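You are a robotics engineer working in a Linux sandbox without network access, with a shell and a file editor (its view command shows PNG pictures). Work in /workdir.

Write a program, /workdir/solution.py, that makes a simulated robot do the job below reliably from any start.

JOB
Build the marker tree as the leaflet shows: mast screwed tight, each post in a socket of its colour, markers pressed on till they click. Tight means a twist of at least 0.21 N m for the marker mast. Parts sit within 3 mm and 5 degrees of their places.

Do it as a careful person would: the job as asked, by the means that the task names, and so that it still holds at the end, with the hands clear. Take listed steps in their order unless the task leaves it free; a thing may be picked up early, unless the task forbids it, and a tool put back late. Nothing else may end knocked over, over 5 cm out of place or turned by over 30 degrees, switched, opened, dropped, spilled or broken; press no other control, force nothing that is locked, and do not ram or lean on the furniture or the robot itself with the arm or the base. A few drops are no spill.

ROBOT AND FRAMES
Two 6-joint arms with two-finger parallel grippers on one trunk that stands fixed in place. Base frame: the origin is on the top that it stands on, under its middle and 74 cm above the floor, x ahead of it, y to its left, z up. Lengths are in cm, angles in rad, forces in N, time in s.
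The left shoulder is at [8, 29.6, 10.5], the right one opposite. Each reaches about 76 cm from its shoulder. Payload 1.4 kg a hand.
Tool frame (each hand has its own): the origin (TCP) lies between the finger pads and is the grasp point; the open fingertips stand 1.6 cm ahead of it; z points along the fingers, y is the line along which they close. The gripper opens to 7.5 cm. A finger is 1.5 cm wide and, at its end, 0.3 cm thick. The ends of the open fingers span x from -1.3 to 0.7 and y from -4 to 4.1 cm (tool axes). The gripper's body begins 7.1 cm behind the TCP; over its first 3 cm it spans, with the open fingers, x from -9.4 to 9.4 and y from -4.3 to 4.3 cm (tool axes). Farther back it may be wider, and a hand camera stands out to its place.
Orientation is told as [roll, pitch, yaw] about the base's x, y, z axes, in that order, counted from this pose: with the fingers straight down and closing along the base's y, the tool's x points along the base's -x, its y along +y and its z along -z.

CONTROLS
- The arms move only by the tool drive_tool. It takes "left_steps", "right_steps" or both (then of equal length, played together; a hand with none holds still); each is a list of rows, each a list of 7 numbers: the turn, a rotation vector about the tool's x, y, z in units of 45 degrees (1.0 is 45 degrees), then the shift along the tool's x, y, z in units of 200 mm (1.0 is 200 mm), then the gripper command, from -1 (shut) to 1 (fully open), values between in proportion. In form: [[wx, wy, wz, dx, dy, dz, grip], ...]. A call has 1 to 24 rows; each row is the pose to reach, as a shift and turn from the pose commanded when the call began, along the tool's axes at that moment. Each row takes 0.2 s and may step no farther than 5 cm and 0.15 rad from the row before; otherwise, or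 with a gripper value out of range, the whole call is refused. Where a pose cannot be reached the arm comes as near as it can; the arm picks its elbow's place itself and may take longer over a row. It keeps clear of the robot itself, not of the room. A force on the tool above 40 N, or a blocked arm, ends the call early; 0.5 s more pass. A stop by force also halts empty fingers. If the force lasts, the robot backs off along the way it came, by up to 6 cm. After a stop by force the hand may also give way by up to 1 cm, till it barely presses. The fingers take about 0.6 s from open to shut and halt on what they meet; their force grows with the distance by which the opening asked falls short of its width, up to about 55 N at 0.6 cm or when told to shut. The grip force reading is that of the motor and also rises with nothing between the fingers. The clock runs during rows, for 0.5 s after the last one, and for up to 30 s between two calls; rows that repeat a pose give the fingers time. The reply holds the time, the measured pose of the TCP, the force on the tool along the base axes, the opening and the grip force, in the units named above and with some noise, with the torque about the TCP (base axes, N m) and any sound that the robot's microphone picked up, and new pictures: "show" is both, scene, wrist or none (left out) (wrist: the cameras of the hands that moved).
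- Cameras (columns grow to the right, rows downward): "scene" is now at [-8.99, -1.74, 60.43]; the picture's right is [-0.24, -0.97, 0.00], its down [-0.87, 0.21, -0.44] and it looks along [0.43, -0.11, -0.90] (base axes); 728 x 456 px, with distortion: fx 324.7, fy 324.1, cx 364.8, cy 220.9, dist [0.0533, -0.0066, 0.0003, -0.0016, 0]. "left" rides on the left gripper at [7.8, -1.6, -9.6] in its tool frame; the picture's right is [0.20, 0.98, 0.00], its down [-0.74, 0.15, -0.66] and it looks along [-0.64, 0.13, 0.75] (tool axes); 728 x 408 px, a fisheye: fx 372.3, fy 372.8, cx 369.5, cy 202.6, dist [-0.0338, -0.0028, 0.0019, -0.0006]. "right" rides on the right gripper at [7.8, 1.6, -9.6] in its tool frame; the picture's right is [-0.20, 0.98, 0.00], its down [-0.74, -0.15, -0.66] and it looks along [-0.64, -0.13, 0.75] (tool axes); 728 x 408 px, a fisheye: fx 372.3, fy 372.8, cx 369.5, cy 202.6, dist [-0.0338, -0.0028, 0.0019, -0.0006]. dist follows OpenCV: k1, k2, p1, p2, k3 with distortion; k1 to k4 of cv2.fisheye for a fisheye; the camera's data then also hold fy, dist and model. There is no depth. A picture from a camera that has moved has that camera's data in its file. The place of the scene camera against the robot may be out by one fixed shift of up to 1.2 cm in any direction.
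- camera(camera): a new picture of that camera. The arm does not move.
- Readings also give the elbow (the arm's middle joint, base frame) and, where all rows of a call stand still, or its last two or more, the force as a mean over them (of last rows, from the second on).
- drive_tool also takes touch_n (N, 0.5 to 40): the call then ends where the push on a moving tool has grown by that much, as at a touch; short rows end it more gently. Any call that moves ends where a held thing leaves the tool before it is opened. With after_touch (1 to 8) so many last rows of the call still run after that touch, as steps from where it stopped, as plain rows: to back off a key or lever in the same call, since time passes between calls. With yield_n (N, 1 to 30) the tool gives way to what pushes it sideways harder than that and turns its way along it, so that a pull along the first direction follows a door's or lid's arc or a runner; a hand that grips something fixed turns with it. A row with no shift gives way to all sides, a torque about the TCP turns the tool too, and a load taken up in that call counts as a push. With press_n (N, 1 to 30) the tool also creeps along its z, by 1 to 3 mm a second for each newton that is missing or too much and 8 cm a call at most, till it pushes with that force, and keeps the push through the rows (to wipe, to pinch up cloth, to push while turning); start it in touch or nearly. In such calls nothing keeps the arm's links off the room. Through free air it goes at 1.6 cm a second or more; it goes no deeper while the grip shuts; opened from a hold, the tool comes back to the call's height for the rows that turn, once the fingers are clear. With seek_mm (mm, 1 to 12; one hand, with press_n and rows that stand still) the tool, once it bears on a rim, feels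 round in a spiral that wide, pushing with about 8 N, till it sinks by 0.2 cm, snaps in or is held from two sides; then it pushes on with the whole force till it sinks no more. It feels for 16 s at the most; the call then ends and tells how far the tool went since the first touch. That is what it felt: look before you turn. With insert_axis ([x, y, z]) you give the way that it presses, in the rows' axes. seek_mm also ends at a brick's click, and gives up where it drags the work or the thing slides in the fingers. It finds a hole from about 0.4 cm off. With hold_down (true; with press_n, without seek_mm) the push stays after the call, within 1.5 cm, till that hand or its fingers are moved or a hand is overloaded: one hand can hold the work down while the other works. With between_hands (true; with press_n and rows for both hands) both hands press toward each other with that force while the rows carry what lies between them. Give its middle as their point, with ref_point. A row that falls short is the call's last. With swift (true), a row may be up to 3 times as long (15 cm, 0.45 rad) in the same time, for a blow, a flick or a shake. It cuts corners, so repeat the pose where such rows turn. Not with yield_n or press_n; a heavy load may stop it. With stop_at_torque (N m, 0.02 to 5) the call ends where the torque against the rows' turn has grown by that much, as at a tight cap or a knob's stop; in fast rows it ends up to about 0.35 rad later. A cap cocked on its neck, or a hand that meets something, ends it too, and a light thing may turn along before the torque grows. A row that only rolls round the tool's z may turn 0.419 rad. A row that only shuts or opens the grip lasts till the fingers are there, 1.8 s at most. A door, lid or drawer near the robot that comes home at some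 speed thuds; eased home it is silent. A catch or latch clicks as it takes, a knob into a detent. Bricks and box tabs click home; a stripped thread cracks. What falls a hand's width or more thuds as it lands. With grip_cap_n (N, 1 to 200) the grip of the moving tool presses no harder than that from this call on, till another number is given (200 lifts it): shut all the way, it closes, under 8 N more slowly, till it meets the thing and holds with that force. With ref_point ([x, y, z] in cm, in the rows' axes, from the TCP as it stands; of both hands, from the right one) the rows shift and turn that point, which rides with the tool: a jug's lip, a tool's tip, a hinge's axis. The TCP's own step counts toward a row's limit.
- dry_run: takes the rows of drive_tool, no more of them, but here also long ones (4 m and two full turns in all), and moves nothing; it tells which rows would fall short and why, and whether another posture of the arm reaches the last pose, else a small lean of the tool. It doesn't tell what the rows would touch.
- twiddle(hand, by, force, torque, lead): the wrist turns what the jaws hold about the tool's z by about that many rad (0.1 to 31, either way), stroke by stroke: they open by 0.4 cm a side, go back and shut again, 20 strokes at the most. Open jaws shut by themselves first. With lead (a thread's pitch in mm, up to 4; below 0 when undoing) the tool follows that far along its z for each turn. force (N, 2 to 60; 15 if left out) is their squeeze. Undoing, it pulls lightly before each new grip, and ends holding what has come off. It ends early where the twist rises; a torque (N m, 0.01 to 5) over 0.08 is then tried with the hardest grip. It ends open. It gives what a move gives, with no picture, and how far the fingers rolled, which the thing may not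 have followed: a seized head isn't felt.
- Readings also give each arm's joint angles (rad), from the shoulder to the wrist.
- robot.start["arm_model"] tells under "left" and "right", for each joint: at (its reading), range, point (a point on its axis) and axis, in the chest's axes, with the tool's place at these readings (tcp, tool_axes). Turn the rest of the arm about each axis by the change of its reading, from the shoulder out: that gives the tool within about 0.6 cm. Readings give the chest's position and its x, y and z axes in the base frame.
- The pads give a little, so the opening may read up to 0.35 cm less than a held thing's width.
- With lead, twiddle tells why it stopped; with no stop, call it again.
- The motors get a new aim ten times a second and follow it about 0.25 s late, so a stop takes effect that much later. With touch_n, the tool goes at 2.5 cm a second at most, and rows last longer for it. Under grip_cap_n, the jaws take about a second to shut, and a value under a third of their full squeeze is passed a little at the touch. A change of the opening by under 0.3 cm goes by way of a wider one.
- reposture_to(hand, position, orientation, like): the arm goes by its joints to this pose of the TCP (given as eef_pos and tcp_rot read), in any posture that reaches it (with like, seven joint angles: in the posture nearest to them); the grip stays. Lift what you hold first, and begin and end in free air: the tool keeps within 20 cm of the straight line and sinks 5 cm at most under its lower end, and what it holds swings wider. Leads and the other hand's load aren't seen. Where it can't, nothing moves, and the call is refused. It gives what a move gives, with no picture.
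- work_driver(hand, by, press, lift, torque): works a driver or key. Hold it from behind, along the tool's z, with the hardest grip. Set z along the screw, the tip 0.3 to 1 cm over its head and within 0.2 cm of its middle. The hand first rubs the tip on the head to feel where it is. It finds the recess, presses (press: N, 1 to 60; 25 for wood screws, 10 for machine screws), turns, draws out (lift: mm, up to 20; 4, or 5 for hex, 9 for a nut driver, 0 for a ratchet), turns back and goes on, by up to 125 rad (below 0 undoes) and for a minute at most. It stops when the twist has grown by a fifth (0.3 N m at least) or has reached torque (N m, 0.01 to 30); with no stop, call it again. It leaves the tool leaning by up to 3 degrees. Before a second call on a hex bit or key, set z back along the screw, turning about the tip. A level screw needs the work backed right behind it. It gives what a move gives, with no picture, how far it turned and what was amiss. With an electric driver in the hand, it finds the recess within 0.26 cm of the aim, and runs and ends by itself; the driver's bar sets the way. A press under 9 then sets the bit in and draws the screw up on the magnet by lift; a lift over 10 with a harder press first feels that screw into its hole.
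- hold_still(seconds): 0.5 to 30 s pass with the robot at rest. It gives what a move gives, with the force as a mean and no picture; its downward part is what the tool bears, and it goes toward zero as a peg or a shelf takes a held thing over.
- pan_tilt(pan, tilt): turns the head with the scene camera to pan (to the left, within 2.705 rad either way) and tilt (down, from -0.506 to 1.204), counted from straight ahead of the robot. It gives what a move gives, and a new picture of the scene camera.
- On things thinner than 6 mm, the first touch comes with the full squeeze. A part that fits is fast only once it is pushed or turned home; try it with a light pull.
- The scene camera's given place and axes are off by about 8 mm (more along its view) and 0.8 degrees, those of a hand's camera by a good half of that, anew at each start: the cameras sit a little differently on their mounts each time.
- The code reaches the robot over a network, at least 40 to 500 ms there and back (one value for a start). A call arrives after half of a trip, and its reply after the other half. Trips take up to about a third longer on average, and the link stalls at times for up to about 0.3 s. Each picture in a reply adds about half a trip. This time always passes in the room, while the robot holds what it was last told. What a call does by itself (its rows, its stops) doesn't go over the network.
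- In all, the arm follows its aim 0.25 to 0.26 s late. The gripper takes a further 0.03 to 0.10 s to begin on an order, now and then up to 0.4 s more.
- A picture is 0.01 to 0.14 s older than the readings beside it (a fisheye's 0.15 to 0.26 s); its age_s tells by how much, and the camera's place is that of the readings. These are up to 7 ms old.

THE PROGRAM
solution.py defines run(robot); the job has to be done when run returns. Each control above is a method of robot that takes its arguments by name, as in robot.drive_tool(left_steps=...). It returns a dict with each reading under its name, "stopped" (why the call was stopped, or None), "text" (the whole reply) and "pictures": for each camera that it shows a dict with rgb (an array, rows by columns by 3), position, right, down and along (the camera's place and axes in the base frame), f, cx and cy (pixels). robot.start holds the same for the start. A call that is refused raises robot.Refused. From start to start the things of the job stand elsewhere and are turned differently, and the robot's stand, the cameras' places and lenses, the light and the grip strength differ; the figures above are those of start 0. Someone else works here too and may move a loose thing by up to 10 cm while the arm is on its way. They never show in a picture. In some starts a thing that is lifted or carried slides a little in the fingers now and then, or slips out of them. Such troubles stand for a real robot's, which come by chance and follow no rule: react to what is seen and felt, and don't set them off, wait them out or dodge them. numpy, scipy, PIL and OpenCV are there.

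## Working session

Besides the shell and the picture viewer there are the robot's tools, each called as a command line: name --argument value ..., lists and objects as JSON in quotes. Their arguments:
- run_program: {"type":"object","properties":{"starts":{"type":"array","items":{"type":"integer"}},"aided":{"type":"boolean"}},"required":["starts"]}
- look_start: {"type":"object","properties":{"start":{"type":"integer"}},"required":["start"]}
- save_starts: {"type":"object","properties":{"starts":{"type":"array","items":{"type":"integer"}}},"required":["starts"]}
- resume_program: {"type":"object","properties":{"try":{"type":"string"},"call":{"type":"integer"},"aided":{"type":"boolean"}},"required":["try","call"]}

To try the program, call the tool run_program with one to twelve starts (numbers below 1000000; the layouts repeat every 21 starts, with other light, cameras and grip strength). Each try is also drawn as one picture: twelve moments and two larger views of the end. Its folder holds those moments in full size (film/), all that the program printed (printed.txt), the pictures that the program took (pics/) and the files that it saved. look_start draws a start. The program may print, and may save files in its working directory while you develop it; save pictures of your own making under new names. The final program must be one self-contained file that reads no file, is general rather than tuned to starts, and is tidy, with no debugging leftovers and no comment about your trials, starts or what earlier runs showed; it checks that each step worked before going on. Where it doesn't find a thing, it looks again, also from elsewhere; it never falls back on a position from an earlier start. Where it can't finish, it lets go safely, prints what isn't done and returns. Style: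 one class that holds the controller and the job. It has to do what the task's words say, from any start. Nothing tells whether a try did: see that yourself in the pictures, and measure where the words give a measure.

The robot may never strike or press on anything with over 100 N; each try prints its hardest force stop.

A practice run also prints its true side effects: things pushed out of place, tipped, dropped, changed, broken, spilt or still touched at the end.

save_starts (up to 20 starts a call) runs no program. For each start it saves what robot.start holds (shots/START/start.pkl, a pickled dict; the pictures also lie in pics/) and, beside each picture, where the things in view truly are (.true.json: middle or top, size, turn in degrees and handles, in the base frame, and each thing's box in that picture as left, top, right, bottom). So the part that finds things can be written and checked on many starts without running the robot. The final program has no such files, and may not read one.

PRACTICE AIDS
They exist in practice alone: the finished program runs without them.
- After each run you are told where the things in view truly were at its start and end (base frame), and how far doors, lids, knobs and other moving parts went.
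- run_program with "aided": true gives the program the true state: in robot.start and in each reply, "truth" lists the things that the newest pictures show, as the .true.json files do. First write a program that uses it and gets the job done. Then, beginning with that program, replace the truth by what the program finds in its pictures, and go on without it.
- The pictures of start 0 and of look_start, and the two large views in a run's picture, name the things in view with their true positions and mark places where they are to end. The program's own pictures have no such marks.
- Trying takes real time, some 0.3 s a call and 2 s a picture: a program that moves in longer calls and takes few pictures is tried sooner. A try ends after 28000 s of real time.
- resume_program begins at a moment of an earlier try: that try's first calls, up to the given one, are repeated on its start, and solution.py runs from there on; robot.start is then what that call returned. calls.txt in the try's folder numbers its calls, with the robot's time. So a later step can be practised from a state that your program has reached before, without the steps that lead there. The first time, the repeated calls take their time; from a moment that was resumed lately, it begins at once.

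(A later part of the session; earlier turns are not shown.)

```bash
cd /workdir/dev; cat src/30_core.py
```

```text
class TreeBuilder:
    """The controller and the job."""

    def __init__(self, robot):
        self.robot = robot
        self.random = np.random.default_rng(0)
        self.cov = np.zeros((0, 0))
        self.bodies = []
        self.sounds = ""
        self.barred, self.decoys = [], []
        self.floor = 0.0
        self.wall = None
        self.snug = False
        self.cells = grid(np.arange(-40, 100, 2), np.arange(-90, 91, 2), 0)
        self.on_table = np.zeros(len(self.cells), bool)
        self.unseen = np.ones(len(self.cells))
        self.stand = self.add_body("column", COLUMN, spread=[0.6, 0.6, 0.6, 0, 0, 0])
        self.head = self.add_body("head", parent=self.stand)
        self.cameras = {"scene": self.add_body("scene", parent=self.head, spread=[0.6, 0.6, 1.0] + [0.015] * 3)}
        self.hands = [self.add_hand("left", -1), self.add_hand("right", 1)]
        self.base, self.rack, self.leaflet, self.block, self.spider, self.collar, self.mast, self.large = (
            self.add_part(kind) for kind in
            ("base", "rack", "leaflet", "block", "spider", "collar", "mast", "large marker"))
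        self.posts = [self.add_part(colour + " post") for colour in COLOURS]
        self.small = [self.add_part("small marker") for _ in COLOURS]
        self.markers = [self.large, *self.small]
        self.parts = [self.spider, self.collar, self.mast, *self.posts, *self.small, self.large]
        self.aim = self.hands[0], self.hands[0].q
        self.read(robot.start)

    # ------------------------------------------------------------ the estimate

    def add_body(self, name, form=None, parent=None, pose=np.eye(4), spread=np.zeros(6)):
        """A frame in the filter, with a pose in its parent and an error in its own axes."""
        first = len(self.cov)
        self.cov = block_diag(self.cov, np.diag(np.square(spread)))
        body = Record(number=len(self.bodies), name=name, shape=form, parent=parent, pose=pose, errors=None,
                      slot=slice(first, len(self.cov)), known=True)
        self.bodies.append(body)
        return body

    def add_part(self, kind):
        part = self.add_body(kind, SHAPES[kind])
        part.known, part.fallen, part.foot = False, False, np.zeros(len(MARKER_RESTS))
        return part

    def add_hand(self, name, side):
        start, home = self.robot.start, frame((6, -30 * side, 0))
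        foot = self.add_body("foot", FOOT, pose=home, spread=[1, 1, 0.4, 0.015, 0.015, 0])
        spread = np.r_[0.02, 0.015, 0.015, 0.045, 0.04, 0.04, [0.005] * 4, self.passing_error()]
        hand = self.add_body(name, parent=foot, spread=spread)
        hand.side, hand.home, hand.held, hand.opening = side, home, None, 7.5
        hand.trim, hand.synced = np.zeros(6), False
        hand.errors, hand.slack = np.r_[np.zeros(6), SAG, np.zeros(6)], np.zeros(6)
        hand.q = hand.command = solve_arm(side, self.read_tool(start, name))
        hand.fingers = self.add_body("fingers", parent=hand)
        mount = inverse(self.read_tool(start, name)) @ self.given_pose(start["pictures"][name])
        hand.camera = self.cameras[name] = self.add_body(name, None, hand, mount, [0.45] * 3 + [0.008] * 3)
        return hand

    @staticmethod
    def passing_error():
        """Joint errors that change from one posture to the next."""
        return np.array([0.0012, 0.0007, 0.0007, 0.0012, 0.0012, 0.0012])

    @staticmethod
    def read_tool(reply, name):
        turn = Rotation.from_euler("xyz", reply[name + "_tcp_rot"]).as_rotvec()
        return frame(reply[name + "_eef_pos"], turn) @ DOWN

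    @staticmethod
    def given_pose(picture):
        axes = np.array([picture["right"], picture["down"], picture["along"]]).T
        return frame(picture["position"], Rotation.from_matrix(axes).as_rotvec())

    def true_joints(self, hand, q):
        return q + error_terms(q) @ hand.errors + hand.slack

    def foot_shift(self, hand):
        return hand.parent.pose @ inverse(hand.home)

    def tool_at(self, hand, q):
        """Where the tool truly is at these joint readings."""
        return self.foot_shift(hand) @ links(hand.side, self.true_joints(hand, q))[-1]

    def joints_for(self, hand, tool):
        """The joint readings at which the tool truly has this pose."""
        q = solve_arm(hand.side, inverse(self.foot_shift(hand)) @ tool)
        return 2 * q - self.true_joints(hand, q - hand.errors[:6]) - hand.errors[:6]

    def world(self, body):
        return np.eye(4) if body is None else self.world(body.parent) @ body.pose

    def middle(self, body):
        return apply(self.world(body), body.shape.centre)[0]

    def motion(self, body):
        """How the body moves, as a twist about the origin, with each number in the filter."""
        if body is None:
            return np.zeros((6, len(self.cov)))
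        motion = self.motion(body.parent)
        if body.errors is None:
            motion[:, body.slot] = adjoint(self.world(body))
        else:
            twists = joint_twists(body.side, self.true_joints(body, body.q))
            motion[:, body.slot] = adjoint(self.foot_shift(body)) @ twists @ error_terms(body.q)
        return motion

    def relative(self, reference, body):
        """The body's pose in the reference, and how it moves in its own axes with the filter's numbers."""
        pose = self.world(body)
        motion = adjoint(inverse(pose)) @ (self.motion(body) - self.motion(reference))
        return inverse(self.world(reference)) @ pose, motion

    def update_hand(self, hand):
        hand.pose = inverse(hand.home) @ links(hand.side, self.true_joints(hand, hand.q))[-1]

    def nudge(self, step):
        """Moves the whole estimate by a step in the filter's numbers."""
        rigid = [body for body in self.bodies if body.errors is None]
        steps = np.array([step[body.slot] for body in rigid])
        for body, change in zip(rigid, frame(steps[:, :3], steps[:, 3:])):
            body.pose = body.pose @ change
        for hand in self.hands:
            hand.errors = hand.errors + step[hand.slot]
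            self.update_hand(hand)

    def snapshot(self):
        return self.cov.copy(), [(b.parent, b.pose, b.errors, b.known) for b in self.bodies]

    def restore(self, snapshot):
        self.cov = snapshot[0].copy()
        for body, state in zip(self.bodies, snapshot[1]):
            body.parent, body.pose, body.errors, body.known = state

    def loosen(self, body, spread, axes=None):
        """Adds doubt to a body's pose, given in the axes of a world pose or else in its own."""
        carry = np.eye(6) if axes is None else adjoint(inverse(self.world(body)) @ axes)
        self.cov[body.slot, body.slot] += carry @ np.diag(np.square(spread)) @ carry.T

    def put(self, body, parent, pose, spread, axes=None):
        """Replaces all that was known of a body's pose."""
        body.parent, body.pose, body.known = parent, pose, True
        self.cov[body.slot] = self.cov[:, body.slot] = 0
        self.loosen(body, spread, axes)

    def attach(self, body, parent):
        """Lets a body ride on another parent from now on."""
        body.pose, motion = self.relative(parent, body)
        body.parent = parent
        self.cov[body.slot] = motion @ self.cov
        self.cov[:, body.slot] = self.cov @ motion.T

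    def impose(self, body, reference, spread, pose=None, axes=None):
        """Tells the filter that a body has this pose in a reference, or else the one it seems to have.
        The spread is in the axes of a world pose or else in its own; an infinite one leaves that axis open."""
        now, motion = self.relative(reference, body)
        told = np.isfinite(spread)
        carry = (np.eye(6) if axes is None else adjoint(inverse(axes) @ self.world(body)))[told]
        motion, miss = carry @ motion, carry @ twist(inverse(now) @ (now if pose is None else pose))
        gain = self.cov @ motion.T @ inverse(motion @ self.cov @ motion.T + np.diag(np.square(spread)[told]))
        self.nudge(gain @ miss)
        self.cov -= gain @ motion @ self.cov
        self.cov = (self.cov + self.cov.T) / 2

    # ------------------------------------------------------------ talking to the robot

    def call(self, control, **arguments):
        reply = getattr(self.robot, control)(**arguments)
        if "left_eef_pos" in reply:
            self.read(reply)
        return reply

    def read(self, reply):
        self.sounds += reply.get("text", "").lower()
        for hand in self.hands:
            q = solve_arm(hand.side, self.read_tool(reply, hand.name))
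            hand.slack = np.clip(hand.slack - (q - hand.q), -BACKLASH, BACKLASH)
            travel = abs(q - hand.q).max()
            kept = np.exp(-travel / 0.5) * (0.85 if travel > 0.002 else 1)
            passing = slice(hand.slot.stop - 6, hand.slot.stop)
            self.cov[passing] *= kept
            self.cov[:, passing] *= kept
            self.cov[passing, passing] += (1 - kept ** 2) * np.diag(self.passing_error() ** 2)
            hand.errors = hand.errors * np.r_[np.ones(10), np.full(6, kept)]
            hand.q, hand.width = q, reply[hand.name + "_gripper_width"]
            hand.force = np.array(reply[hand.name + "_force"])
            hand.torque = np.array(reply[hand.name + "_torque"])
            hand.fingers.shape = finger_shape(max(hand.width, 0))
            self.update_hand(hand)

    def view_of(self, name, picture):
        if name == "scene":
            self.head.pose = self.given_pose(picture)
        image = balanced(picture["rgb"])
        even = image * np.clip(110 / cv2.GaussianBlur(image.mean(2) + 1, (0, 0), 10), 0.8, 2.5)[..., None]
        smooth = cv2.GaussianBlur(even, (0, 0), 1.5)
        slopes = np.dstack([cv2.Sobel(smooth, cv2.CV_32F, 1, 0), cv2.Sobel(smooth, cv2.CV_32F, 0, 1)]) / 8
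        camera = self.cameras[name]
        camera.lens = Record(focal=np.array([picture["f"], picture["fy"]]), size=np.array(image.shape[1::-1]),
                             centre=np.array([picture["cx"], picture["cy"]]), dist=np.array(picture["dist"], float),
                             fisheye=picture["model"] == "fisheye")
        return Record(camera=camera, lens=camera.lens, image=image, even=even, slopes=slopes, hues=hues(image), scores={})

    def picture(self, name):
        return self.view_of(name, self.call("camera", camera=name)["pictures"][name])

    # ------------------------------------------------------------ fitting outlines

    def arm_beads(self, hand, q, width, true=True):
        """World beads (x, y, z, radius) of the links, the hand and the fingers at joint readings:
        where they truly are, or else where the robot's controller takes them to be."""
        poses = self.foot_shift(hand) @ links(hand.side, self.true_joints(hand, q)) if true else links(hand.side, q)
        groups = [(poses[link], beads) for link, beads in LINK_BEADS.items()]
        groups += [(poses[-1], hand_beads(hand.side, width)), (poses[-1], finger_beads(width))]
        return [self.moved_beads(pose, beads) for pose, beads in groups]

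    @staticmethod
    def moved_beads(pose, beads):
        centres = apply(pose, beads[:, :3])
        return np.concatenate([centres, np.broadcast_to(beads[:, 3:], centres.shape[:-1] + (1,))], -1)

    def cast(self, camera, rays):
        """Depth, material and body number of what rays in the camera's axes should meet; else the table."""
        pose = self.world(camera)
        eye, rays = pose[:3, 3], rays @ pose[:3, :3].T
        depth, material, owner = np.full(len(rays), np.inf), np.zeros(len(rays), int), np.full(len(rays), -1)
        for hand in self.hands:
            groups = self.arm_beads(hand, hand.q, hand.width)[:3 if hand.camera is camera else 5]
            beads = np.vstack(groups)
            along = rays @ (beads[:, :3] - eye).T
            hit = (along > 0) & (norm(beads[:, :3] - eye) ** 2 - along ** 2 < beads[:, 3] ** 2)
            depth = np.minimum(depth, np.where(hit, along - beads[:, 3], np.inf).min(1))
        material[np.isfinite(depth)] = MATERIAL_INDEX["robot"]
        for body in self.bodies:
            if body.shape is None or not body.known:
                continue
            back = inverse(self.world(body))
            start = apply(back, eye)[0]
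            sight, turned = body.shape.centre - start, rays @ back[:3, :3].T
            near = np.flatnonzero(sight @ sight - (turned @ sight) ** 2 < body.shape.radius ** 2)
            for solid in body.shape.solids if len(near) else ():
                reach = first_hit(solid, start, turned[near])
                closer = reach < depth[near]
                hit = near[closer]
                depth[hit], material[hit], owner[hit] = reach[closer], MATERIAL_INDEX[solid.material], body.number
        return depth, material, owner

    def edges(self, view, body):
        """The pieces of a body's outline that the picture should show clearly, or None if too few."""
        pose, motion = self.relative(view.camera, body)
        lens, centre = view.lens, apply(pose, body.shape.centre)[0]
        if centre[2] < -body.shape.radius:
            return None
        eye, step = inverse(pose)[:3, 3], 4 * norm(centre) / lens.focal[0]
        local, pieces = np.hstack([outline(solid, eye, step) for solid in body.shape.solids])
        points, pieces = apply(pose, local), pieces @ pose[:3, :3].T
        across = np.cross(unit(points), unit(pieces))
        keep = in_picture(lens, points) & (norm(across) > 0.2)
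        if keep.sum() < 10:
            return None
        local, points, pieces, across = local[keep], points[keep], pieces[keep], unit(across[keep])
        aside = np.array([-1.5, -0.15, 0.15, 1.5])[:, None, None] * across / lens.focal[0]
        depth, material, owner = (a.reshape(4, -1) for a in self.cast(view.camera, unit(unit(points) + aside).reshape(-1, 3)))
        contrasts = CONTRAST[material[0], material[3]]
        keep = ((material[0] == material[1]) & (material[2] == material[3]) & contrasts.any(1)
                & (depth[1:3].min(0) > norm(points) - 0.4) & (owner[1:3] == body.number).any(0))
        if keep.sum() < 10:
            return None
        local, points, pieces, across = local[keep], points[keep], pieces[keep], across[keep]
        pixels = project(lens, points)
        flow = np.stack([project(lens, points + 1e-3 * axis) - pixels for axis in pose[:3, :3].T], -1) / 1e-3
        along = project(lens, points + pieces) - pixels
        normals = unit(along[:, ::-1] * [-1, 1])
        normals *= np.sign(np.sum((project(lens, points + 0.01 * across) - pixels) * normals, 1))[:, None]
        mine = owner[:, keep] == body.number
        return Record(pixels=pixels, normals=normals, contrasts=contrasts[keep], motion=motion, range=norm(centre),
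                      share=np.minimum(norm(along) / 4, 1), outward=mine[1].astype(float) - mine[2],
                      sight=unit(body.shape.centre - eye), flow=np.concatenate([flow, np.cross(local[:, None], flow)], -1))

    def rough_fit(self, view, edges, modes):
        """Tries many poses within the doubt; gives the best one as weights of the modes."""
        some = self.random.permutation(len(edges.pixels))[:100]
        flow = edges.flow[some] @ edges.motion @ modes
        across = np.einsum("na,nak->nk", edges.normals[some], flow)
        variances, axes = np.linalg.eigh(across.T @ across / len(some))
        wide = variances > 0.6 ** 2
        if not wide.any():
            return np.zeros(modes.shape[1])
        count = int(min(3 * np.prod(1 + 1.5 * np.sqrt(variances[wide])), 40000))
        trials = unit(self.random.normal(size=(count, wide.sum())))
        trials = 3.5 * trials * self.random.random((count, 1)) ** (1 / wide.sum()) @ axes[:, wide].T
        expected = (edges.normals[some, :, None] * edges.contrasts[some, None]).reshape(-1, 6).astype(np.float32)

        def merit(weights):
            pixels = edges.pixels[some] + (weights @ flow.reshape(-1, flow.shape[-1]).T).reshape(len(weights), -1, 2)
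            rise = np.einsum("tnc,nc->tn", pixel_values(view.slopes, pixels), expected)
            return np.clip(rise, -4, 8).mean(1) - 0.04 * norm(weights) ** 2

        for jitter in (2.0, 1.0, 0.0):
            merits = np.concatenate([merit(part) for part in np.array_split(trials, 1 + len(trials) // 3000)])
            best = trials[np.argsort(-merits)[:10]]
            noise = self.random.normal(size=(20, *best.shape[:1], wide.sum())) * np.minimum(jitter / np.sqrt(variances[wide]), 0.5)
            trials = np.vstack([best, *(best + noise @ axes[:, wide].T)])
        return best[0]

    def fit(self, view, body, least=0.55):
        """Fits a body to the picture. Gives the share of its outline that was found, or None if it is
        out of view. The estimate changes only if that share is high enough."""
        edges = self.edges(view, body)
        if edges is None:
            return None
        before = self.snapshot()
        variances, axes = np.linalg.eigh(edges.motion @ self.cov @ edges.motion.T)
        real = variances > 1e-10
        modes = self.cov @ edges.motion.T @ axes[:, real] / np.sqrt(variances[real])
        count = modes.shape[1]
        weights = np.r_[self.rough_fit(view, edges, modes), np.zeros(8)]
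        self.nudge(modes @ weights[:count])
        for reach in (4, 2):
            edges = self.edges(view, body)
            if edges is None:
                self.restore(before)
                return None
            offsets, strength = nearest_edges(view.even, edges.pixels, edges.normals, edges.contrasts, reach)
            slope = np.einsum("na,nak->nk", edges.normals, edges.flow)
            model_error = np.r_[np.full(3, 0.01 + 0.0005 * edges.range), np.full(3, 0.002)]
            depth_error = edges.sight * 0.4 * (body.parent in self.hands and body in self.parts)
            rows = np.c_[slope @ edges.motion @ modes, slope * model_error, slope[:, :3] @ depth_error, 0.3 * edges.outward]
            start = weights[:count].copy()
            target = offsets + rows[:, :count] @ start
            for scale in reach * np.array([0.8, 0.5, 0.35, 0.3, 0.3]):
                trust = edges.share * strength / (1 + ((target - rows @ weights) / scale) ** 2) ** 2 / 0.8 ** 2
                information = rows.T @ (rows * trust[:, None]) + np.eye(count + 8)
                weights = np.linalg.solve(information, rows.T @ (trust * target))
            self.nudge(modes @ (weights[:count] - start))
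        score = np.average((abs(target - rows @ weights) < 1) & (strength > 0), weights=edges.share)
        view.scores[body.number] = score
        if score < least or norm(weights[:count]) > 5.5:
            self.restore(before)
            return min(score, least - 0.01)
        self.cov -= modes @ (np.eye(count) - inverse(information)[:count, :count]) @ modes.T
        self.cov = (self.cov + self.cov.T) / 2
        return score
```

```bash
cd /workdir/dev; cat src/40_find.py
```

```text
    # ------------------------------------------------------------ finding things

    def see(self, view, wanted=()):
        """Fits all known things to a picture and looks in it for those of the wanted that aren't known."""
        if view.camera.parent in self.hands:
            self.fit(view, view.camera.parent.fingers, 0.7)
        for body in (self.base, self.rack, self.spider, self.mast, self.collar, *self.posts, *self.markers):
            if body.known:
                near = norm(self.relative(view.camera, body)[0][:3, 3]) < 16
                self.fit(view, body, 0.45 if near else 0.6)
                if body in self.markers and body.parent is None and self.shown(view, body, 0.45 if near else 0.6):
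                    self.note_foot(view, body)
        for body in wanted:
            if not body.known and (self.rack.known or body not in self.posts):
                self.find(view, body)
        return view

    def shown(self, view, body, least=0.6):
        return view.scores.get(body.number, 0) >= least

    def note_foot(self, view, marker):
        """Adds up the evidence for each way that a marker's black foot may point, and follows the best.
        Black doesn't count where the ball's own shade may cause it, so only a lifted marker proves upright."""
        globe, foot = marker.shape.solids
        camera, centre = self.world(view.camera), apply(self.world(marker), globe.centre)[0]
        eye, across = camera[:3, 3] - centre, np.linspace(-1.5, 1.5, 25) * globe.radius
        rays = unit(apply(swing(UP, unit(eye)), grid(across, across, 0)) - eye)
        seen, lifted = rays @ camera[:3, :3], marker.parent is not None
        _, material, owner = self.cast(view.camera, seen)
        clear = in_picture(view.lens, seen, 1) & ((material == 0) | np.isin(owner, [marker.number, self.rack.number]))
        clear = cv2.erode(clear.reshape(25, 25).astype(np.uint8), np.ones((3, 3))).ravel() > 0
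        if clear.sum() < 150:
            return
        behind = first_hit(globe, eye + globe.centre, rays)
        beneath = norm((eye - rays * (globe.radius + eye[2]) / rays[:, 2:])[:, :2]) < 1.3 * globe.radius * (not lifted)
        shade = np.where(np.isfinite(behind), lifted | (eye[2] + rays[:, 2] * behind < 0.45 * globe.radius), beneath)
        brightness = pixel_values(view.image, project(view.lens, seen)).mean(1)
        dark = np.clip((0.5 - brightness / np.percentile(brightness[clear], 70)) / 0.15, -1, 1.0 * ~shade) * clear
        areas = [first_hit(foot, eye @ rest[:3, :3] + globe.centre, rays @ rest[:3, :3]) < behind for rest in MARKER_RESTS]
        areas[0] &= lifted
        marker.foot = marker.foot + np.array(areas) @ dark * min(1, 25 / norm(eye)) ** 2
        best = MARKER_RESTS[np.argmax(marker.foot + 8 * (np.arange(len(MARKER_RESTS)) == 0))]
        if best[:3, 2] @ self.world(marker)[:3, 2] < 0.95:
            pose = frame(centre) @ best @ frame(-globe.centre)
            if lifted:
                marker.pose = inverse(self.world(marker.parent)) @ pose
            else:
                self.try_pose(view, marker, self.rest_of(marker, pose))

    def table_outline(self):
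        return cv2.convexHull(self.cells[self.on_table, :2].astype(np.float32))[:, 0]

    def inside_table(self, points):
        """How far points lie inside the part of the table that has been seen."""
        corners = self.table_outline()
        inward = unit(np.roll(corners, -1, 0) - corners)[:, ::-1] * [-1, 1]
        return np.min(points[..., :2] @ inward.T - np.sum(corners * inward, 1), -1)

    def note_table(self, view):
        """Notes which cells show table and which have now been looked at."""
        points = apply(inverse(self.world(view.camera)), self.cells)
        chosen = np.flatnonzero(in_picture(view.lens, points) & (norm(points) < 3 * self.world(view.camera)[2, 3]))
        points = points[chosen]
        clear = self.cast(view.camera, unit(points))[0] > norm(points) - 3
        plain = cv2.erode(view.hues["table"].astype(np.uint8), np.ones((5, 5)))
        _, labels, stats, _ = cv2.connectedComponentsWithStats(plain)
        wide = (stats[:, cv2.CC_STAT_AREA] > 3000)[labels] & (plain > 0)
        self.on_table[chosen[clear & pixel_values(wide, project(view.lens, points))]] = True
        self.unseen[chosen[clear]] *= 1 - self.chance(norm(points[clear]))

    @staticmethod
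    def chance(distances):
        """How likely a small thing is to be noticed from so far."""
        return np.clip(1.05 - distances / 200, 0, 0.9)

    def ground(self, points):
        """Height of what a thing at these places stands on."""
        height = np.zeros(points.shape[:-1])
        for board in (self.rack, self.block):
            if board.known:
                local = apply(inverse(self.world(board)), points * [1, 1, 0] + 0.3 * UP)
                height[distance(board.shape.solids[0], local).reshape(height.shape) < 0] = 0.585
        return height

    def taken_pixels(self, view):
        """Where the picture shows the robot or a thing that is accounted for."""
        width, height = view.lens.size
        pixels = grid(np.arange(1, height, 3), np.arange(1, width, 3), 0)[:, 1::-1]
        _, material, owner = self.cast(view.camera, unproject(view.lens, pixels))
        doubtful = [part.number for part in self.parts if part.known and view.scores.get(part.number, 1) < 0.4]
        taken = (material > 0) & ~np.isin(owner, [self.rack.number, self.block.number, *doubtful])
        taken = taken.reshape(len(range(1, height, 3)), -1).astype(np.uint8)
        return cv2.resize(taken, (width, height), interpolation=cv2.INTER_NEAREST) > 0

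    def likeness(self, view, taken, name, poses):
        """How well the hues of the picture agree with a thing at each pose."""
        seen, shares = inverse(self.world(view.camera)) @ poses, []
        for hue, points in PROBES[name].items():
            points = apply(seen, points)
            pixels = project(view.lens, points)
            hidden = pixel_values(taken, pixels) | ~in_picture(view.lens, points, 1)
            shares.append(np.where(hidden, 0.5, pixel_values(view.hues[hue], pixels)).mean(1))
        return np.prod(np.array(shares) + 0.02, 0) ** (1 / len(shares))

    def guesses(self, view, body):
        """Poses at which the hues suggest a thing, best first."""
        taken, camera = self.taken_pixels(view), self.world(view.camera)
        hue, anchors = next(iter(PROBES[body.name].items()))
        pixels = np.argwhere(view.hues[hue] & ~taken)[:, ::-1]
        if len(pixels) < 3:
            return []
        rays = unproject(view.lens, pixels) @ camera[:3, :3].T
        rays = rays[rays[:, 2] < -0.3]
        rays = rays[self.inside_table(camera[:3, 3] - rays * camera[2, 3] / rays[:, 2:]) > -15]
        if len(rays) < 3:
            return []
        count = min(150 * len(rays), 15000)
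        rests = [np.eye(4), LYING.get(body.name, np.eye(4)) if body.fallen else np.eye(4)]
        poses = spin(self.random.uniform(-np.pi, np.pi, count)) @ self.random.choice(rests, count)
        rays, anchors = self.random.choice(rays, count), apply(poses, self.random.choice(anchors, count)[:, None])[:, 0]
        places = camera[:3, 3] - anchors + rays * (anchors[:, 2:] - camera[2, 3]) / rays[:, 2:]
        if body in self.parts:
            places += rays * self.ground(places + anchors)[:, None] / rays[:, 2:]
        poses = frame(places) @ poses
        scores = self.likeness(view, taken, body.name, poses) * (self.inside_table(places) > -3)
        found, size = [], body.shape.radius
        while len(found) < 8 and scores.max() > 0.5:
            best = poses[scores.argmax()]
            scores[norm(poses[:, :2, 3] - best[:2, 3]) < min(1.3 * size, 4)] = 0
            for step in (0.2, 0.1, 0.05, 0.03):
                jitter = self.random.normal(size=(200, 3)) * step * [size / 2, size / 2, 1]
                jitter[0] = 0
                trials = frame(best[:3, 3] + jitter * [1, 1, 0], jitter * UP) @ frame(-best[:3, 3]) @ best
                merits = self.likeness(view, taken, body.name, trials)
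                good = trials[merits > merits.max() - 0.02]
                best = good[norm(good[:, :3] - good[:, :3].mean(0)).sum(1).argmin()]
            found.append((merits.max(), best))
        return [pose for merit, pose in sorted(found, key=lambda pair: -pair[0]) if merit > 0.68]

    def lay(self, body, pose, doubt, turn_doubt):
        """Assumes that a thing rests at about this pose."""
        lying = tilt(pose) > 0.5
        turning = lying or body not in self.parts or body is self.spider
        slant = (0.12 if body in self.markers else 0.04) if lying else 0.003 if body in self.parts else 0
        middle = apply(pose, body.shape.centre)[0] if lying else pose[:3, 3]
        by_board = body in self.parts and self.ground(middle + ring(1.5, 0)).any()
        spread = [doubt, doubt, 0.25 if by_board else 0.1 if lying else 0.015, slant, slant, turn_doubt * turning]
        self.put(body, None, pose, spread, frame(middle))

    def try_pose(self, view, body, pose):
        """Fits a thing from a guess that was made in this picture."""
        self.lay(body, pose, 6, 0.5)
        sight = pose[:3, 3] - self.world(view.camera)[:3, 3]
        doubt = 0.003 * norm(sight) + 0.04 * body.shape.radius
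        self.impose(body, view.camera, [doubt, doubt] + [np.inf] * 4, axes=frame(pose[:3, 3]) @ swing(UP, unit(sight)))
        self.impose(body, view.camera, [np.inf] * 5 + [0.12 if body in self.markers else 0.06], axes=frame(pose[:3, 3]))
        return self.fit(view, body, 0.4 if body is self.leaflet else 0.6) or 0

    def find(self, view, body):
        """Looks for a thing anywhere in a picture."""
        before, best = self.snapshot(), (0, None)
        for pose in self.guesses(view, body):
            score = self.try_pose(view, body, pose)
            if score >= (0.4 if body is self.leaflet else 0.6) and score > best[0] + 0.05 and self.plausible(view, body):
                best = score, self.snapshot()
            self.restore(before)
        view.scores[body.number] = best[0]
        if best[1] is None:
            return False
        self.restore(best[1])
        if body in self.markers:
            self.note_foot(view, body)
        if body is self.rack:
            for post, cup in zip(self.posts, CUPS):
                self.put(post, self.rack, frame((*cup, 0.7)), [0.03, 0.03, 0.02, 0.015, 0.015, 0])
        return True

    def plausible(self, view, body):
        """Rules out things that are found in another one or where a closer look has found nothing twice,
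        and tells apart the pale round things, whose outlines are much alike from afar."""
        centre = self.middle(body)
        for other in self.parts:
            if other.known and other is not body and other.name == body.name and self.shown(view, other):
                if norm(self.middle(other) - centre) < 1.2:
                    return False
        if sum(norm(decoy - centre) < 2.5 for decoy in self.decoys) > 1:
            return False
        if body is self.block:
            return self.rack.known and norm(centre - self.middle(self.rack)) > 20
        if body not in (self.collar, *self.markers):
            along = apply(self.relative(view.camera, body)[0], body.shape.beads[:, :3])
            return tilt(body.pose) < 0.5 or np.mean(self.cast(view.camera, unit(along))[2] == body.number) > 0.7
        seen = self.relative(view.camera, body)[0]
        inner, outer = (pixel_values(view.image, project(view.lens, apply(seen, points))).sum(1)
                        for points in PROBES[body.name].values())
        if body is self.collar:
            return np.median(inner) > 1.3 * np.median(outer)
        return np.median(inner) > np.median(outer) * 0.95 and self.shown(view, body, 0.7)
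```

```bash
cd /workdir/dev; cat src/50_move.py src/60_survey.py
```

```text
    # ------------------------------------------------------------ keeping clear

    def own_gaps(self, hand, q, width):
        """How far the beads from the forearm out are from where the controller refuses to go."""
        shoulder, upper, *outer = self.arm_beads(hand, q, width, true=False)
        group = np.repeat(np.arange(len(outer)), [beads.shape[1] for beads in outer])
        beads, inner = np.concatenate(outer, 1), np.concatenate([shoulder, upper], 1)
        points, radii = beads[..., :3], beads[..., 3] + np.array([-0.8, 0, 0.4, 0.5])[group]
        gaps = np.min([distance(solid, points) for solid in SHUNNED], 0)
        between = norm(points[:, group > 1, None] - inner[:, None, :, :3]) - inner[:, None, :, 3]
        gaps[:, group > 1] = np.minimum(gaps[:, group > 1], between.min(2) + 0.3)
        return gaps - radii

    def other(self, hand):
        return self.hands[hand is self.hands[0]]

    def obstacles(self):
        return [body for body in self.bodies if body.shape is not None and body.known and body.parent not in self.hands]

    def gaps(self, hand, q, width, touch=(), load=None, alone=False):
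        """Free distance of each bead of the arm and of its load, at each posture. The fingers may touch
        some things. An arm that is alone counts on the other one being folded away."""
        groups = self.arm_beads(hand, q, width)[1:]
        if load is not None:
            groups.append(self.moved_beads(self.tool_at(hand, q) @ load.pose, load.shape.beads))
        group = np.repeat(np.arange(len(groups)), [g.shape[1] for g in groups])
        beads = np.concatenate(groups, 1)
        points, radii = beads[..., :3], beads[..., 3] + np.array([0.5, 0.5, 0.4, 0.2, 0, 0])[group]
        gaps = points[..., 2] - radii - np.where(group > 0, self.floor, 0) + 0.15 * (group == 4)
        if self.wall is not None:
            gaps = np.minimum(gaps, self.wall.offset - points @ self.wall.normal - radii)
        other, outer = self.other(hand), (group > 0) & (group < 5)
        gaps[:, outer] = np.minimum(gaps[:, outer], self.own_gaps(hand, q, width))
        gaps, points, radii = gaps.ravel(), points.reshape(-1, 3), radii.ravel()
        group = np.tile(group, len(q))
        theirs = self.arm_beads(other, self.folded(other, 0) if alone else other.q, other.width)
        theirs = np.vstack(theirs[:2] if alone else theirs[:5])
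        gaps = np.minimum(gaps, (cdist(points, theirs[:, :3]) - theirs[:, 3]).min(1) - radii - 1)
        things = self.obstacles()
        poses = [self.world(body) for body in things]
        ranges = cdist([apply(pose, body.shape.centre)[0] for body, pose in zip(things, poses)], points) - radii
        for body, pose, away in zip(things, poses, ranges):
            near = away < body.shape.radius + 4
            if body in touch:
                near &= group != 4
            elif body is hand.parent:
                near &= group > 1
            near = np.flatnonzero(near)
            if len(near):
                local = apply(inverse(pose), points[near])
                nearest = np.min([distance(solid, local) for solid in body.shape.solids], 0)
                gaps[near] = np.minimum(gaps[near], nearest - radii[near] - 1.5 * (body is self.leaflet))
        return gaps.reshape(len(q), -1)

    def rate(self, hand, tools, width, touch=()):
        """Cost of having the tool pass through each row of poses; infinite where it can't."""
        q = self.joints_for(hand, tools.reshape(-1, *tools.shape[-3:]))
        room = joint_room(q).min(1)
        cost = np.full(len(q), np.inf)
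        usable = np.flatnonzero(room > 0.03)
        for rows in np.array_split(usable, 1 + len(usable) // 200) if len(usable) else ():
            gaps = self.gaps(hand, q[rows].reshape(-1, 6), width, touch, alone=True).reshape(len(rows), -1)
            crowding = np.sort(np.exp(-np.maximum(gaps, 0) / 0.5), 1)[:, -20:].sum(1) / 5
            crowding += 60 * np.maximum(0.15 - gaps.min(1), 0)
            heading, *_, bend, roll = q[rows, 0].T
            twisting = 0.15 * roll ** 2 + 0.45 * (bend - np.pi / 2) ** 2 + 4 * np.maximum(heading - 1.8, 0)
            failed = sum(4 * np.exp(-self.span(q[rows, 0], posture) ** 2 / 150) for arm, posture in self.barred if arm is hand)
            cost[rows] = np.where(gaps.min(1) > -0.3, crowding + twisting + failed + 3 * np.exp(-room[rows] / 0.08), np.inf)
        return cost.reshape(tools.shape[:-3])

    def route(self, hand, goal):
        """Postures through which straight joint moves lead freely to a goal, or None. Trees of short
        moves grow from both ends till they meet. The way has to get clearer as it leaves its ends."""
        ends = np.array([hand.q, goal])
        tools = self.tool_at(hand, ends)
        tight = self.gaps(hand, ends, hand.width, load=hand.held).min(1)

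        def free(first, last, steps):
            if len(first) == 0:
                return np.zeros(0, bool)
            q = np.linspace(last, first, steps, endpoint=False, axis=1).reshape(-1, 6)
            away = cdist(self.tool_at(hand, q)[:, :3, 3], tools[:, :3, 3])
            margin = np.minimum((tight - 0.1 + widening * away).min(1), 2.0)
            good = self.gaps(hand, q, hand.width, load=hand.held).min(1) > margin
            return (good & (joint_room(q) > min(0.03, joint_room(ends).min() - 0.01))).reshape(-1, steps).all(1)

        def shortened(way):
            for far in range(len(way) - 1, 0, -1):
                if free(way[:1], way[far:far + 1], 3 + int(self.span(way[0], way[far]))):
                    rest = shortened(way[far:]) if far < len(way) - 1 else []
                    return None if rest is None else [way[far]] + rest
            return None

        exits = np.vstack([[tools @ lift(-away), lift(away) @ tools] for away in (3, 6, 10)]).reshape(-1, 4, 4)
        nodes, trails, fresh = ends, [[0], [1]], np.arange(2)
        for widening in np.geomspace(0.22, 0.03, 60):
            trees = np.array([trail[0] for trail in trails])
            apart = self.span(nodes[fresh, None], nodes) + 1e4 * (trees[fresh, None] == trees)
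            order = np.argsort(apart.min(1))[:30]
            firsts, lasts = fresh[order], apart.argmin(1)[order]
            joined = free(nodes[firsts], nodes[lasts], 12)
            for first, last in list(zip(firsts[joined], lasts[joined]))[:4]:
                out, back = sorted([trails[first], trails[last]])
                postures = shortened(nodes[out + back[::-1]])
                if postures is not None:
                    return postures
            aims = np.vstack([self.joints_for(hand, exits)[:12 * (len(nodes) == 2)], self.wander(hand, ends, nodes)])
            aims = aims[joint_room(aims) > 0.03]
            apart = self.span(aims[:, None], nodes) + 1e4 * (trees != self.random.integers(2, size=(len(aims), 1)))
            roots = apart.argmin(1)
            aims = nodes[roots] + (aims - nodes[roots]) * np.minimum(15 / apart.min(1, keepdims=True), 1)
            for steps in (1, 12):
                good = free(nodes[roots], aims, steps)
                roots, aims = roots[good], aims[good]
            fresh = len(nodes) + np.arange(len(aims))
            trails += [trails[root] + [node] for root, node in zip(roots, fresh)]
            nodes = np.vstack([nodes, aims])
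        return None

    def wander(self, hand, ends, nodes, count=50):
        """Random postures: near known ones, between two ends, and with the arm drawn in on the way."""
        between = ends[0] + self.random.uniform(-0.3, 1.3, (count, 1)) * (ends[1] - ends[0])
        drawn_in = between * [1, 0, 0, 0, 0, 1] + [0, -0.7, 2, 1.2, np.pi / 2, 0]
        scatter = self.random.normal(size=(3 * count, 6)) * self.random.uniform(0.1, 0.7, (3 * count, 1))
        return np.vstack([self.random.choice(nodes, count), between, drawn_in]) + scatter * [0.5, 1, 1, 1, 0.7, 1.3]

    @staticmethod
    def span(first, last):
        """Roughly how far the hand's parts move between two postures."""
        return norm((last - first) * [45, 45, 35, 24, 17, 12])

    # ------------------------------------------------------------ moving

    def play(self, hand, postures, **options):
        """Commands a posture for each row. Gives False if a torque that was asked for stops the arm,
        and raises RuntimeError if anything else does."""
        for first in range(0, len(postures), 24):
            rows = np.asarray(postures[first:first + 24])
            steps = twist(inverse(links(hand.side, hand.command)[-1]) @ links(hand.side, rows)[-1])
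            grip = np.full((len(rows), 1), np.clip(hand.opening / 3.75 - 1, -1, 1))
            steps = np.hstack([steps[:, 3:] / (np.pi / 4), steps[:, :3] / 20, grip])
            try:
                reply = self.call("drive_tool", **{hand.name + "_steps": steps.tolist()}, **options)
            except self.robot.Refused as refusal:
                raise RuntimeError(f"a move was refused: {refusal}") from refusal
            hand.command = rows[-1]
            if reply["stopped"] or "out of reach" in reply["text"]:
                hand.command, hand.synced = hand.q, False
                if options and "torque" in str(reply["stopped"]):
                    return False
                raise RuntimeError(f"the {hand.name} arm stopped short: {reply['stopped'] or 'out of reach'}")
        return True

    def sync(self, hand):
        """Makes the commanded pose known again if it isn't, by commanding the pose that the arm has."""
        if hand.synced:
            return
        tool = links(hand.side, hand.q)[-1]
        orientation = Rotation.from_matrix((tool @ DOWN)[:3, :3]).as_euler("xyz")
        hand.command, hand.trim = hand.q, np.zeros(6)
        try:
            self.call("reposture_to", hand=hand.name, position=tool[:3, 3].tolist(), orientation=orientation.tolist())
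            hand.synced = True
        except self.robot.Refused:
            hand.synced = False

    def paced(self, hand, first, last, speed):
        """Rows for a straight joint move that starts and ends gently."""
        tools = links(hand.side, np.linspace(first, last, 21))[-1]
        steps = twist(inverse(tools[:-1]) @ tools[1:])
        rows = 20 * np.pi / 2 * max(norm(steps[:, :3]).max() / speed, norm(steps[:, 3:]).max() / 0.135)
        return first + ease(int(rows) + 2)[:, None] * (last - first)

    def travel(self, hand, goal):
        """Takes the arm to a posture by a free way."""
        self.aim = hand, goal
        self.sync(hand)
        postures = self.route(hand, goal)
        if postures is None:
            raise RuntimeError(f"no free way for the {hand.name} arm")
        stops = [hand.command] + postures
        hand.trim = np.zeros(6)
        self.play(hand, np.vstack([self.paced(hand, a, b, 4.2) for a, b in zip(stops, stops[1:])] + [goal]))

    def pushing(self, hand, q, force):
        """What to add to a posture's command so that the soft joints push the tool with a force."""
        point = links(hand.side, q)[-1][:3, 3]
        return joint_twists(hand.side, q).T @ np.r_[force, np.cross(point, force)] / STIFFNESS

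    def slide(self, hand, tool, speed=0.8, push=0.0, shake=0.0):
        """Moves the tool on a straight line, ending with a push downward or with a fading shake
        that frees the joints from their friction."""
        self.sync(hand)
        start = self.world(hand)
        way = twist(inverse(start) @ tool)
        shares = ease(int(max(norm(way[:3]) / speed, norm(way[3:]) / 0.08, abs(push) / 3)) + 2)[:, None]
        q = self.joints_for(hand, start @ frame(shares * way[:3], shares * way[3:]))
        if joint_room(q).min() < -0.03:
            raise RuntimeError(f"the {hand.name} arm can't reach there")
        extra = hand.trim + self.pushing(hand, q[-1], -push * UP)
        rows = q + (1 - shares) * (hand.command - hand.q) + shares * extra
        waves = np.array([1, 1, -1, -1] * 3) * np.linspace(1, 0, 12) if shake else np.zeros(1)
        rows = np.vstack([rows, rows[-1] + shake * np.outer(waves, [0.7, 1, -1, 1, 1, 1])])
        self.play(hand, np.clip(rows, JOINT_LOW + 0.005, JOINT_HIGH - 0.005))

    def settle(self, hand, tool, within, point=np.zeros(3)):
        """Brings the tool to a pose in free air until a point that rides with it is within some distance."""
        for attempt in range(4):
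            self.slide(hand, tool, shake=0.008)
            if norm((apply(self.world(hand), point) - apply(tool, point))[0] * [1, 1, 0.4]) < within:
                break
            hand.trim = hand.trim + np.clip(self.joints_for(hand, tool) - hand.q, -0.02, 0.02) / (attempt + 2)

    def set_opening(self, hand, opening):
        if opening != hand.opening:
            self.sync(hand)
            hand.opening = opening
            self.play(hand, [hand.command] * 2)

    # ------------------------------------------------------------ looking around

    def look(self, hand, wanted=()):
        return self.see(self.picture(hand.name), wanted)

    def missing(self):
        order = [self.rack, self.base, self.spider, self.leaflet, self.block, self.mast, self.collar, *self.markers]
        return [body for body in order + [post for post in self.posts if post.fallen] if not body.known]

    def look_over(self, view):
        """Takes in a picture of the table at large."""
        self.see(view)
        self.note_table(view)
        for body in self.missing():
            if not any(other.name == body.name and not other.known for other in self.bodies[:body.number]):
                if self.find(view, body) and body in (self.rack, self.block):
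                    for part in self.parts:
                        if part.known and part.parent is None and self.ground(self.middle(part)) > self.world(part)[2, 3] + 0.3:
                            self.try_pose(view, part, self.rest_of(part, part.pose))
        if self.rack.known:
            normal = self.world(self.rack)[:3, 1]
            self.wall = Record(normal=normal, offset=np.max(self.cells[self.on_table] @ normal) - 1)
        return view

    def pan(self, pan, tilt_down):
        return self.view_of("scene", self.call("pan_tilt", pan=pan, tilt=tilt_down)["pictures"]["scene"])

    def folded(self, hand, heading):
        """A posture with the hand drawn in, above all that stands on the table."""
        tool = frame((6, -30 * hand.side, 0), (0, 0, heading)) @ frame((24, 0, 20), (0, -0.25, 0)) @ DOWN
        return solve_arm(hand.side, tool)

    def park(self, hand, shunned=None):
        """Folds the arm and turns it away from the middle and from some beads, as far as there is room."""
        postures = np.array([self.folded(hand, -hand.side * heading) for heading in np.arange(1.2, -1.5, -0.2)])
        merit = np.minimum(self.gaps(hand, postures, 7.5, load=hand.held, alone=True).min(1), 2.5) * 10
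        if shunned is not None:
            beads = np.concatenate(self.arm_beads(hand, postures, 7.5)[2:5], 1)
            apart = norm(beads[:, :, None, :3] - shunned[:, :3]) - beads[..., 3:] - shunned[:, 3]
            merit += np.minimum(apart.min((1, 2)), 6)
        goal = postures[np.argmax(merit)]
        if self.span(hand.q, goal) > 3:
            self.travel(hand, goal)

    def go(self, hand, goal):
        """Takes one arm to a posture, with the other one out of its way."""
        self.park(self.other(hand), np.vstack(self.arm_beads(hand, goal, hand.width)))
        self.travel(hand, goal)

    def viewpoints(self, hand, count=500):
        """Random postures that are well clear of everything, and the camera's pose at each."""
        draw = self.random.uniform
        heading, reach = draw(-2.2, 2.6, count) * hand.side, draw(16, 52, count)
        places = np.c_[6 + reach * np.cos(heading), reach * np.sin(heading) - 30 * hand.side, draw(14, 24, count)]
        tools = frame(places) @ spin(heading) @ frame(turn=draw([-0.5, -0.7, 0], [0.5, 0.2, 0], (count, 3)))
        q = self.joints_for(hand, tools @ spin(draw(-1.9, 1.9, count)) @ DOWN)
        q = q[joint_room(q) > 0.06]
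        beads = np.concatenate(self.arm_beads(hand, q, 7.5)[3:5], 1)
        home = norm(beads[..., :2] - hand.home[:2, 3]) < 32
        q = q[((self.inside_table(beads) > 2) | home).all(1) & (self.gaps(hand, q, 7.5).min(1) > 2.5)]
        return q, self.tool_at(hand, q) @ hand.camera.pose

    def best_view(self, hands, points, weights, tried):
        """The hand and posture from which the most weight of points should be seen."""
        best = 0, None, None
        for hand in hands:
            q, cameras = self.viewpoints(hand)
            if len(q) == 0:
                continue
            seen = apply(inverse(cameras), points)
            pixels = project(hand.camera.lens, seen)
            visible = in_picture(hand.camera.lens, seen, 25) & (pixels[..., 1] < 160 + 0.5 * abs(pixels[..., 0] - 365))
            visible &= norm(seen) < 2.5 * cameras[:, None, 2, 3]
            for index, eye in enumerate(cameras[:, :3, 3]):
                for body in (self.stand, *(h.parent for h in self.hands)):
                    back = inverse(self.world(body))
                    start, ends = apply(back, eye)[0], apply(back, points)
                    for solid in body.shape.solids:
                        visible[index] &= first_hit(solid, start, unit(ends - start)) > norm(ends - start) - 1
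            merits = (visible * self.chance(norm(seen))) @ weights
            for other, posture in tried:
                if other is hand:
                    merits *= 1 - 0.9 * np.exp(-norm((q - posture) * [0.7, 1, 1, 1.5, 1.5, 0.7]) ** 2)
            if merits.max() > best[0]:
                best = merits.max(), hand, q[merits.argmax()]
        return best[1:]

    def take_best_view(self, hands, points, weights, tried):
        hand, posture = self.best_view(hands, points, weights, tried)
        if hand is None:
            return None
        tried.append((hand, posture))
        try:
            self.travel(hand, posture)
        except RuntimeError:
            return None
        return self.picture(hand.name)

    def wake(self):
        """Takes in the first pictures and lifts both hands."""
        for name, picture in self.robot.start["pictures"].items():
            view = self.view_of(name, picture)
            if name != "scene":
                self.see(view)
        for hand in self.hands:
            with suppress(RuntimeError):
                self.sync(hand)
                self.play(hand, self.paced(hand, hand.command, self.folded(hand, hand.side * hand.q[0]), 3.5))

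    def survey(self):
        """Finds everything on the table, and learns the errors of both arms from what their cameras see."""
        for pan in (0.0, 0.6, -0.6):
            self.look_over(self.pan(pan, 1.1))
        self.floor, tried = 11, []
        for hand in self.hands:
            self.park(self.other(hand))
            marks = np.vstack([apply(self.world(body), body.shape.beads[::3, :3])
                               for body in (self.base, self.rack, self.spider) if body.known] or [self.cells[::20]])
            for _ in range(4):
                view = self.take_best_view([hand], marks, np.ones(len(marks)), tried)
                if view is not None:
                    self.look_over(view)
        self.search([body for body in self.missing() if body is not self.block])

    def search(self, wanted):
        """Looks till the wanted things are known: with the scene camera, and from wherever most is yet to be seen."""
        tried = []
        for attempt in range(25):
            self.floor = 0 if self.mast.known and self.rack.known else 11
            if all(body.known for body in wanted):
                return
            if attempt == 8:
                self.decoys = []
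                for body in wanted:
                    body.fallen = True
            near = cdist(self.cells, [hand.home[:3, 3] for hand in self.hands]).min(1)
            chosen = np.flatnonzero((self.inside_table(self.cells) > -4) & (near < 70))
            places = self.cells[self.random.choice(chosen, 600, p=self.unseen[chosen] / self.unseen[chosen].sum())]
            if attempt % 4 == 0:
                for hand in self.hands:
                    self.park(hand)
                bearing = np.median(np.arctan2(places[:, 1], places[:, 0] + 25))
                self.look_over(self.pan(bearing + self.random.uniform(-0.3, 0.3), 1.1))
                continue
            view = self.take_best_view(self.hands, places, np.ones(len(places)), tried)
            if view is not None:
                self.look_over(view)
        raise RuntimeError("not found: " + ", ".join(body.name for body in wanted if not body.known))

    def lose(self, part):
        """Gives up a part's place; it is then looked for near that place first."""
        place = self.world(part)[:3, 3]
        self.unseen = 0.003 + np.exp(-(norm((self.cells - place)[:, :2]) / 14) ** 2)
        self.put(part, None, frame(place), np.zeros(6))
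        part.known, part.fallen, part.foot = False, True, np.zeros(len(MARKER_RESTS))
```

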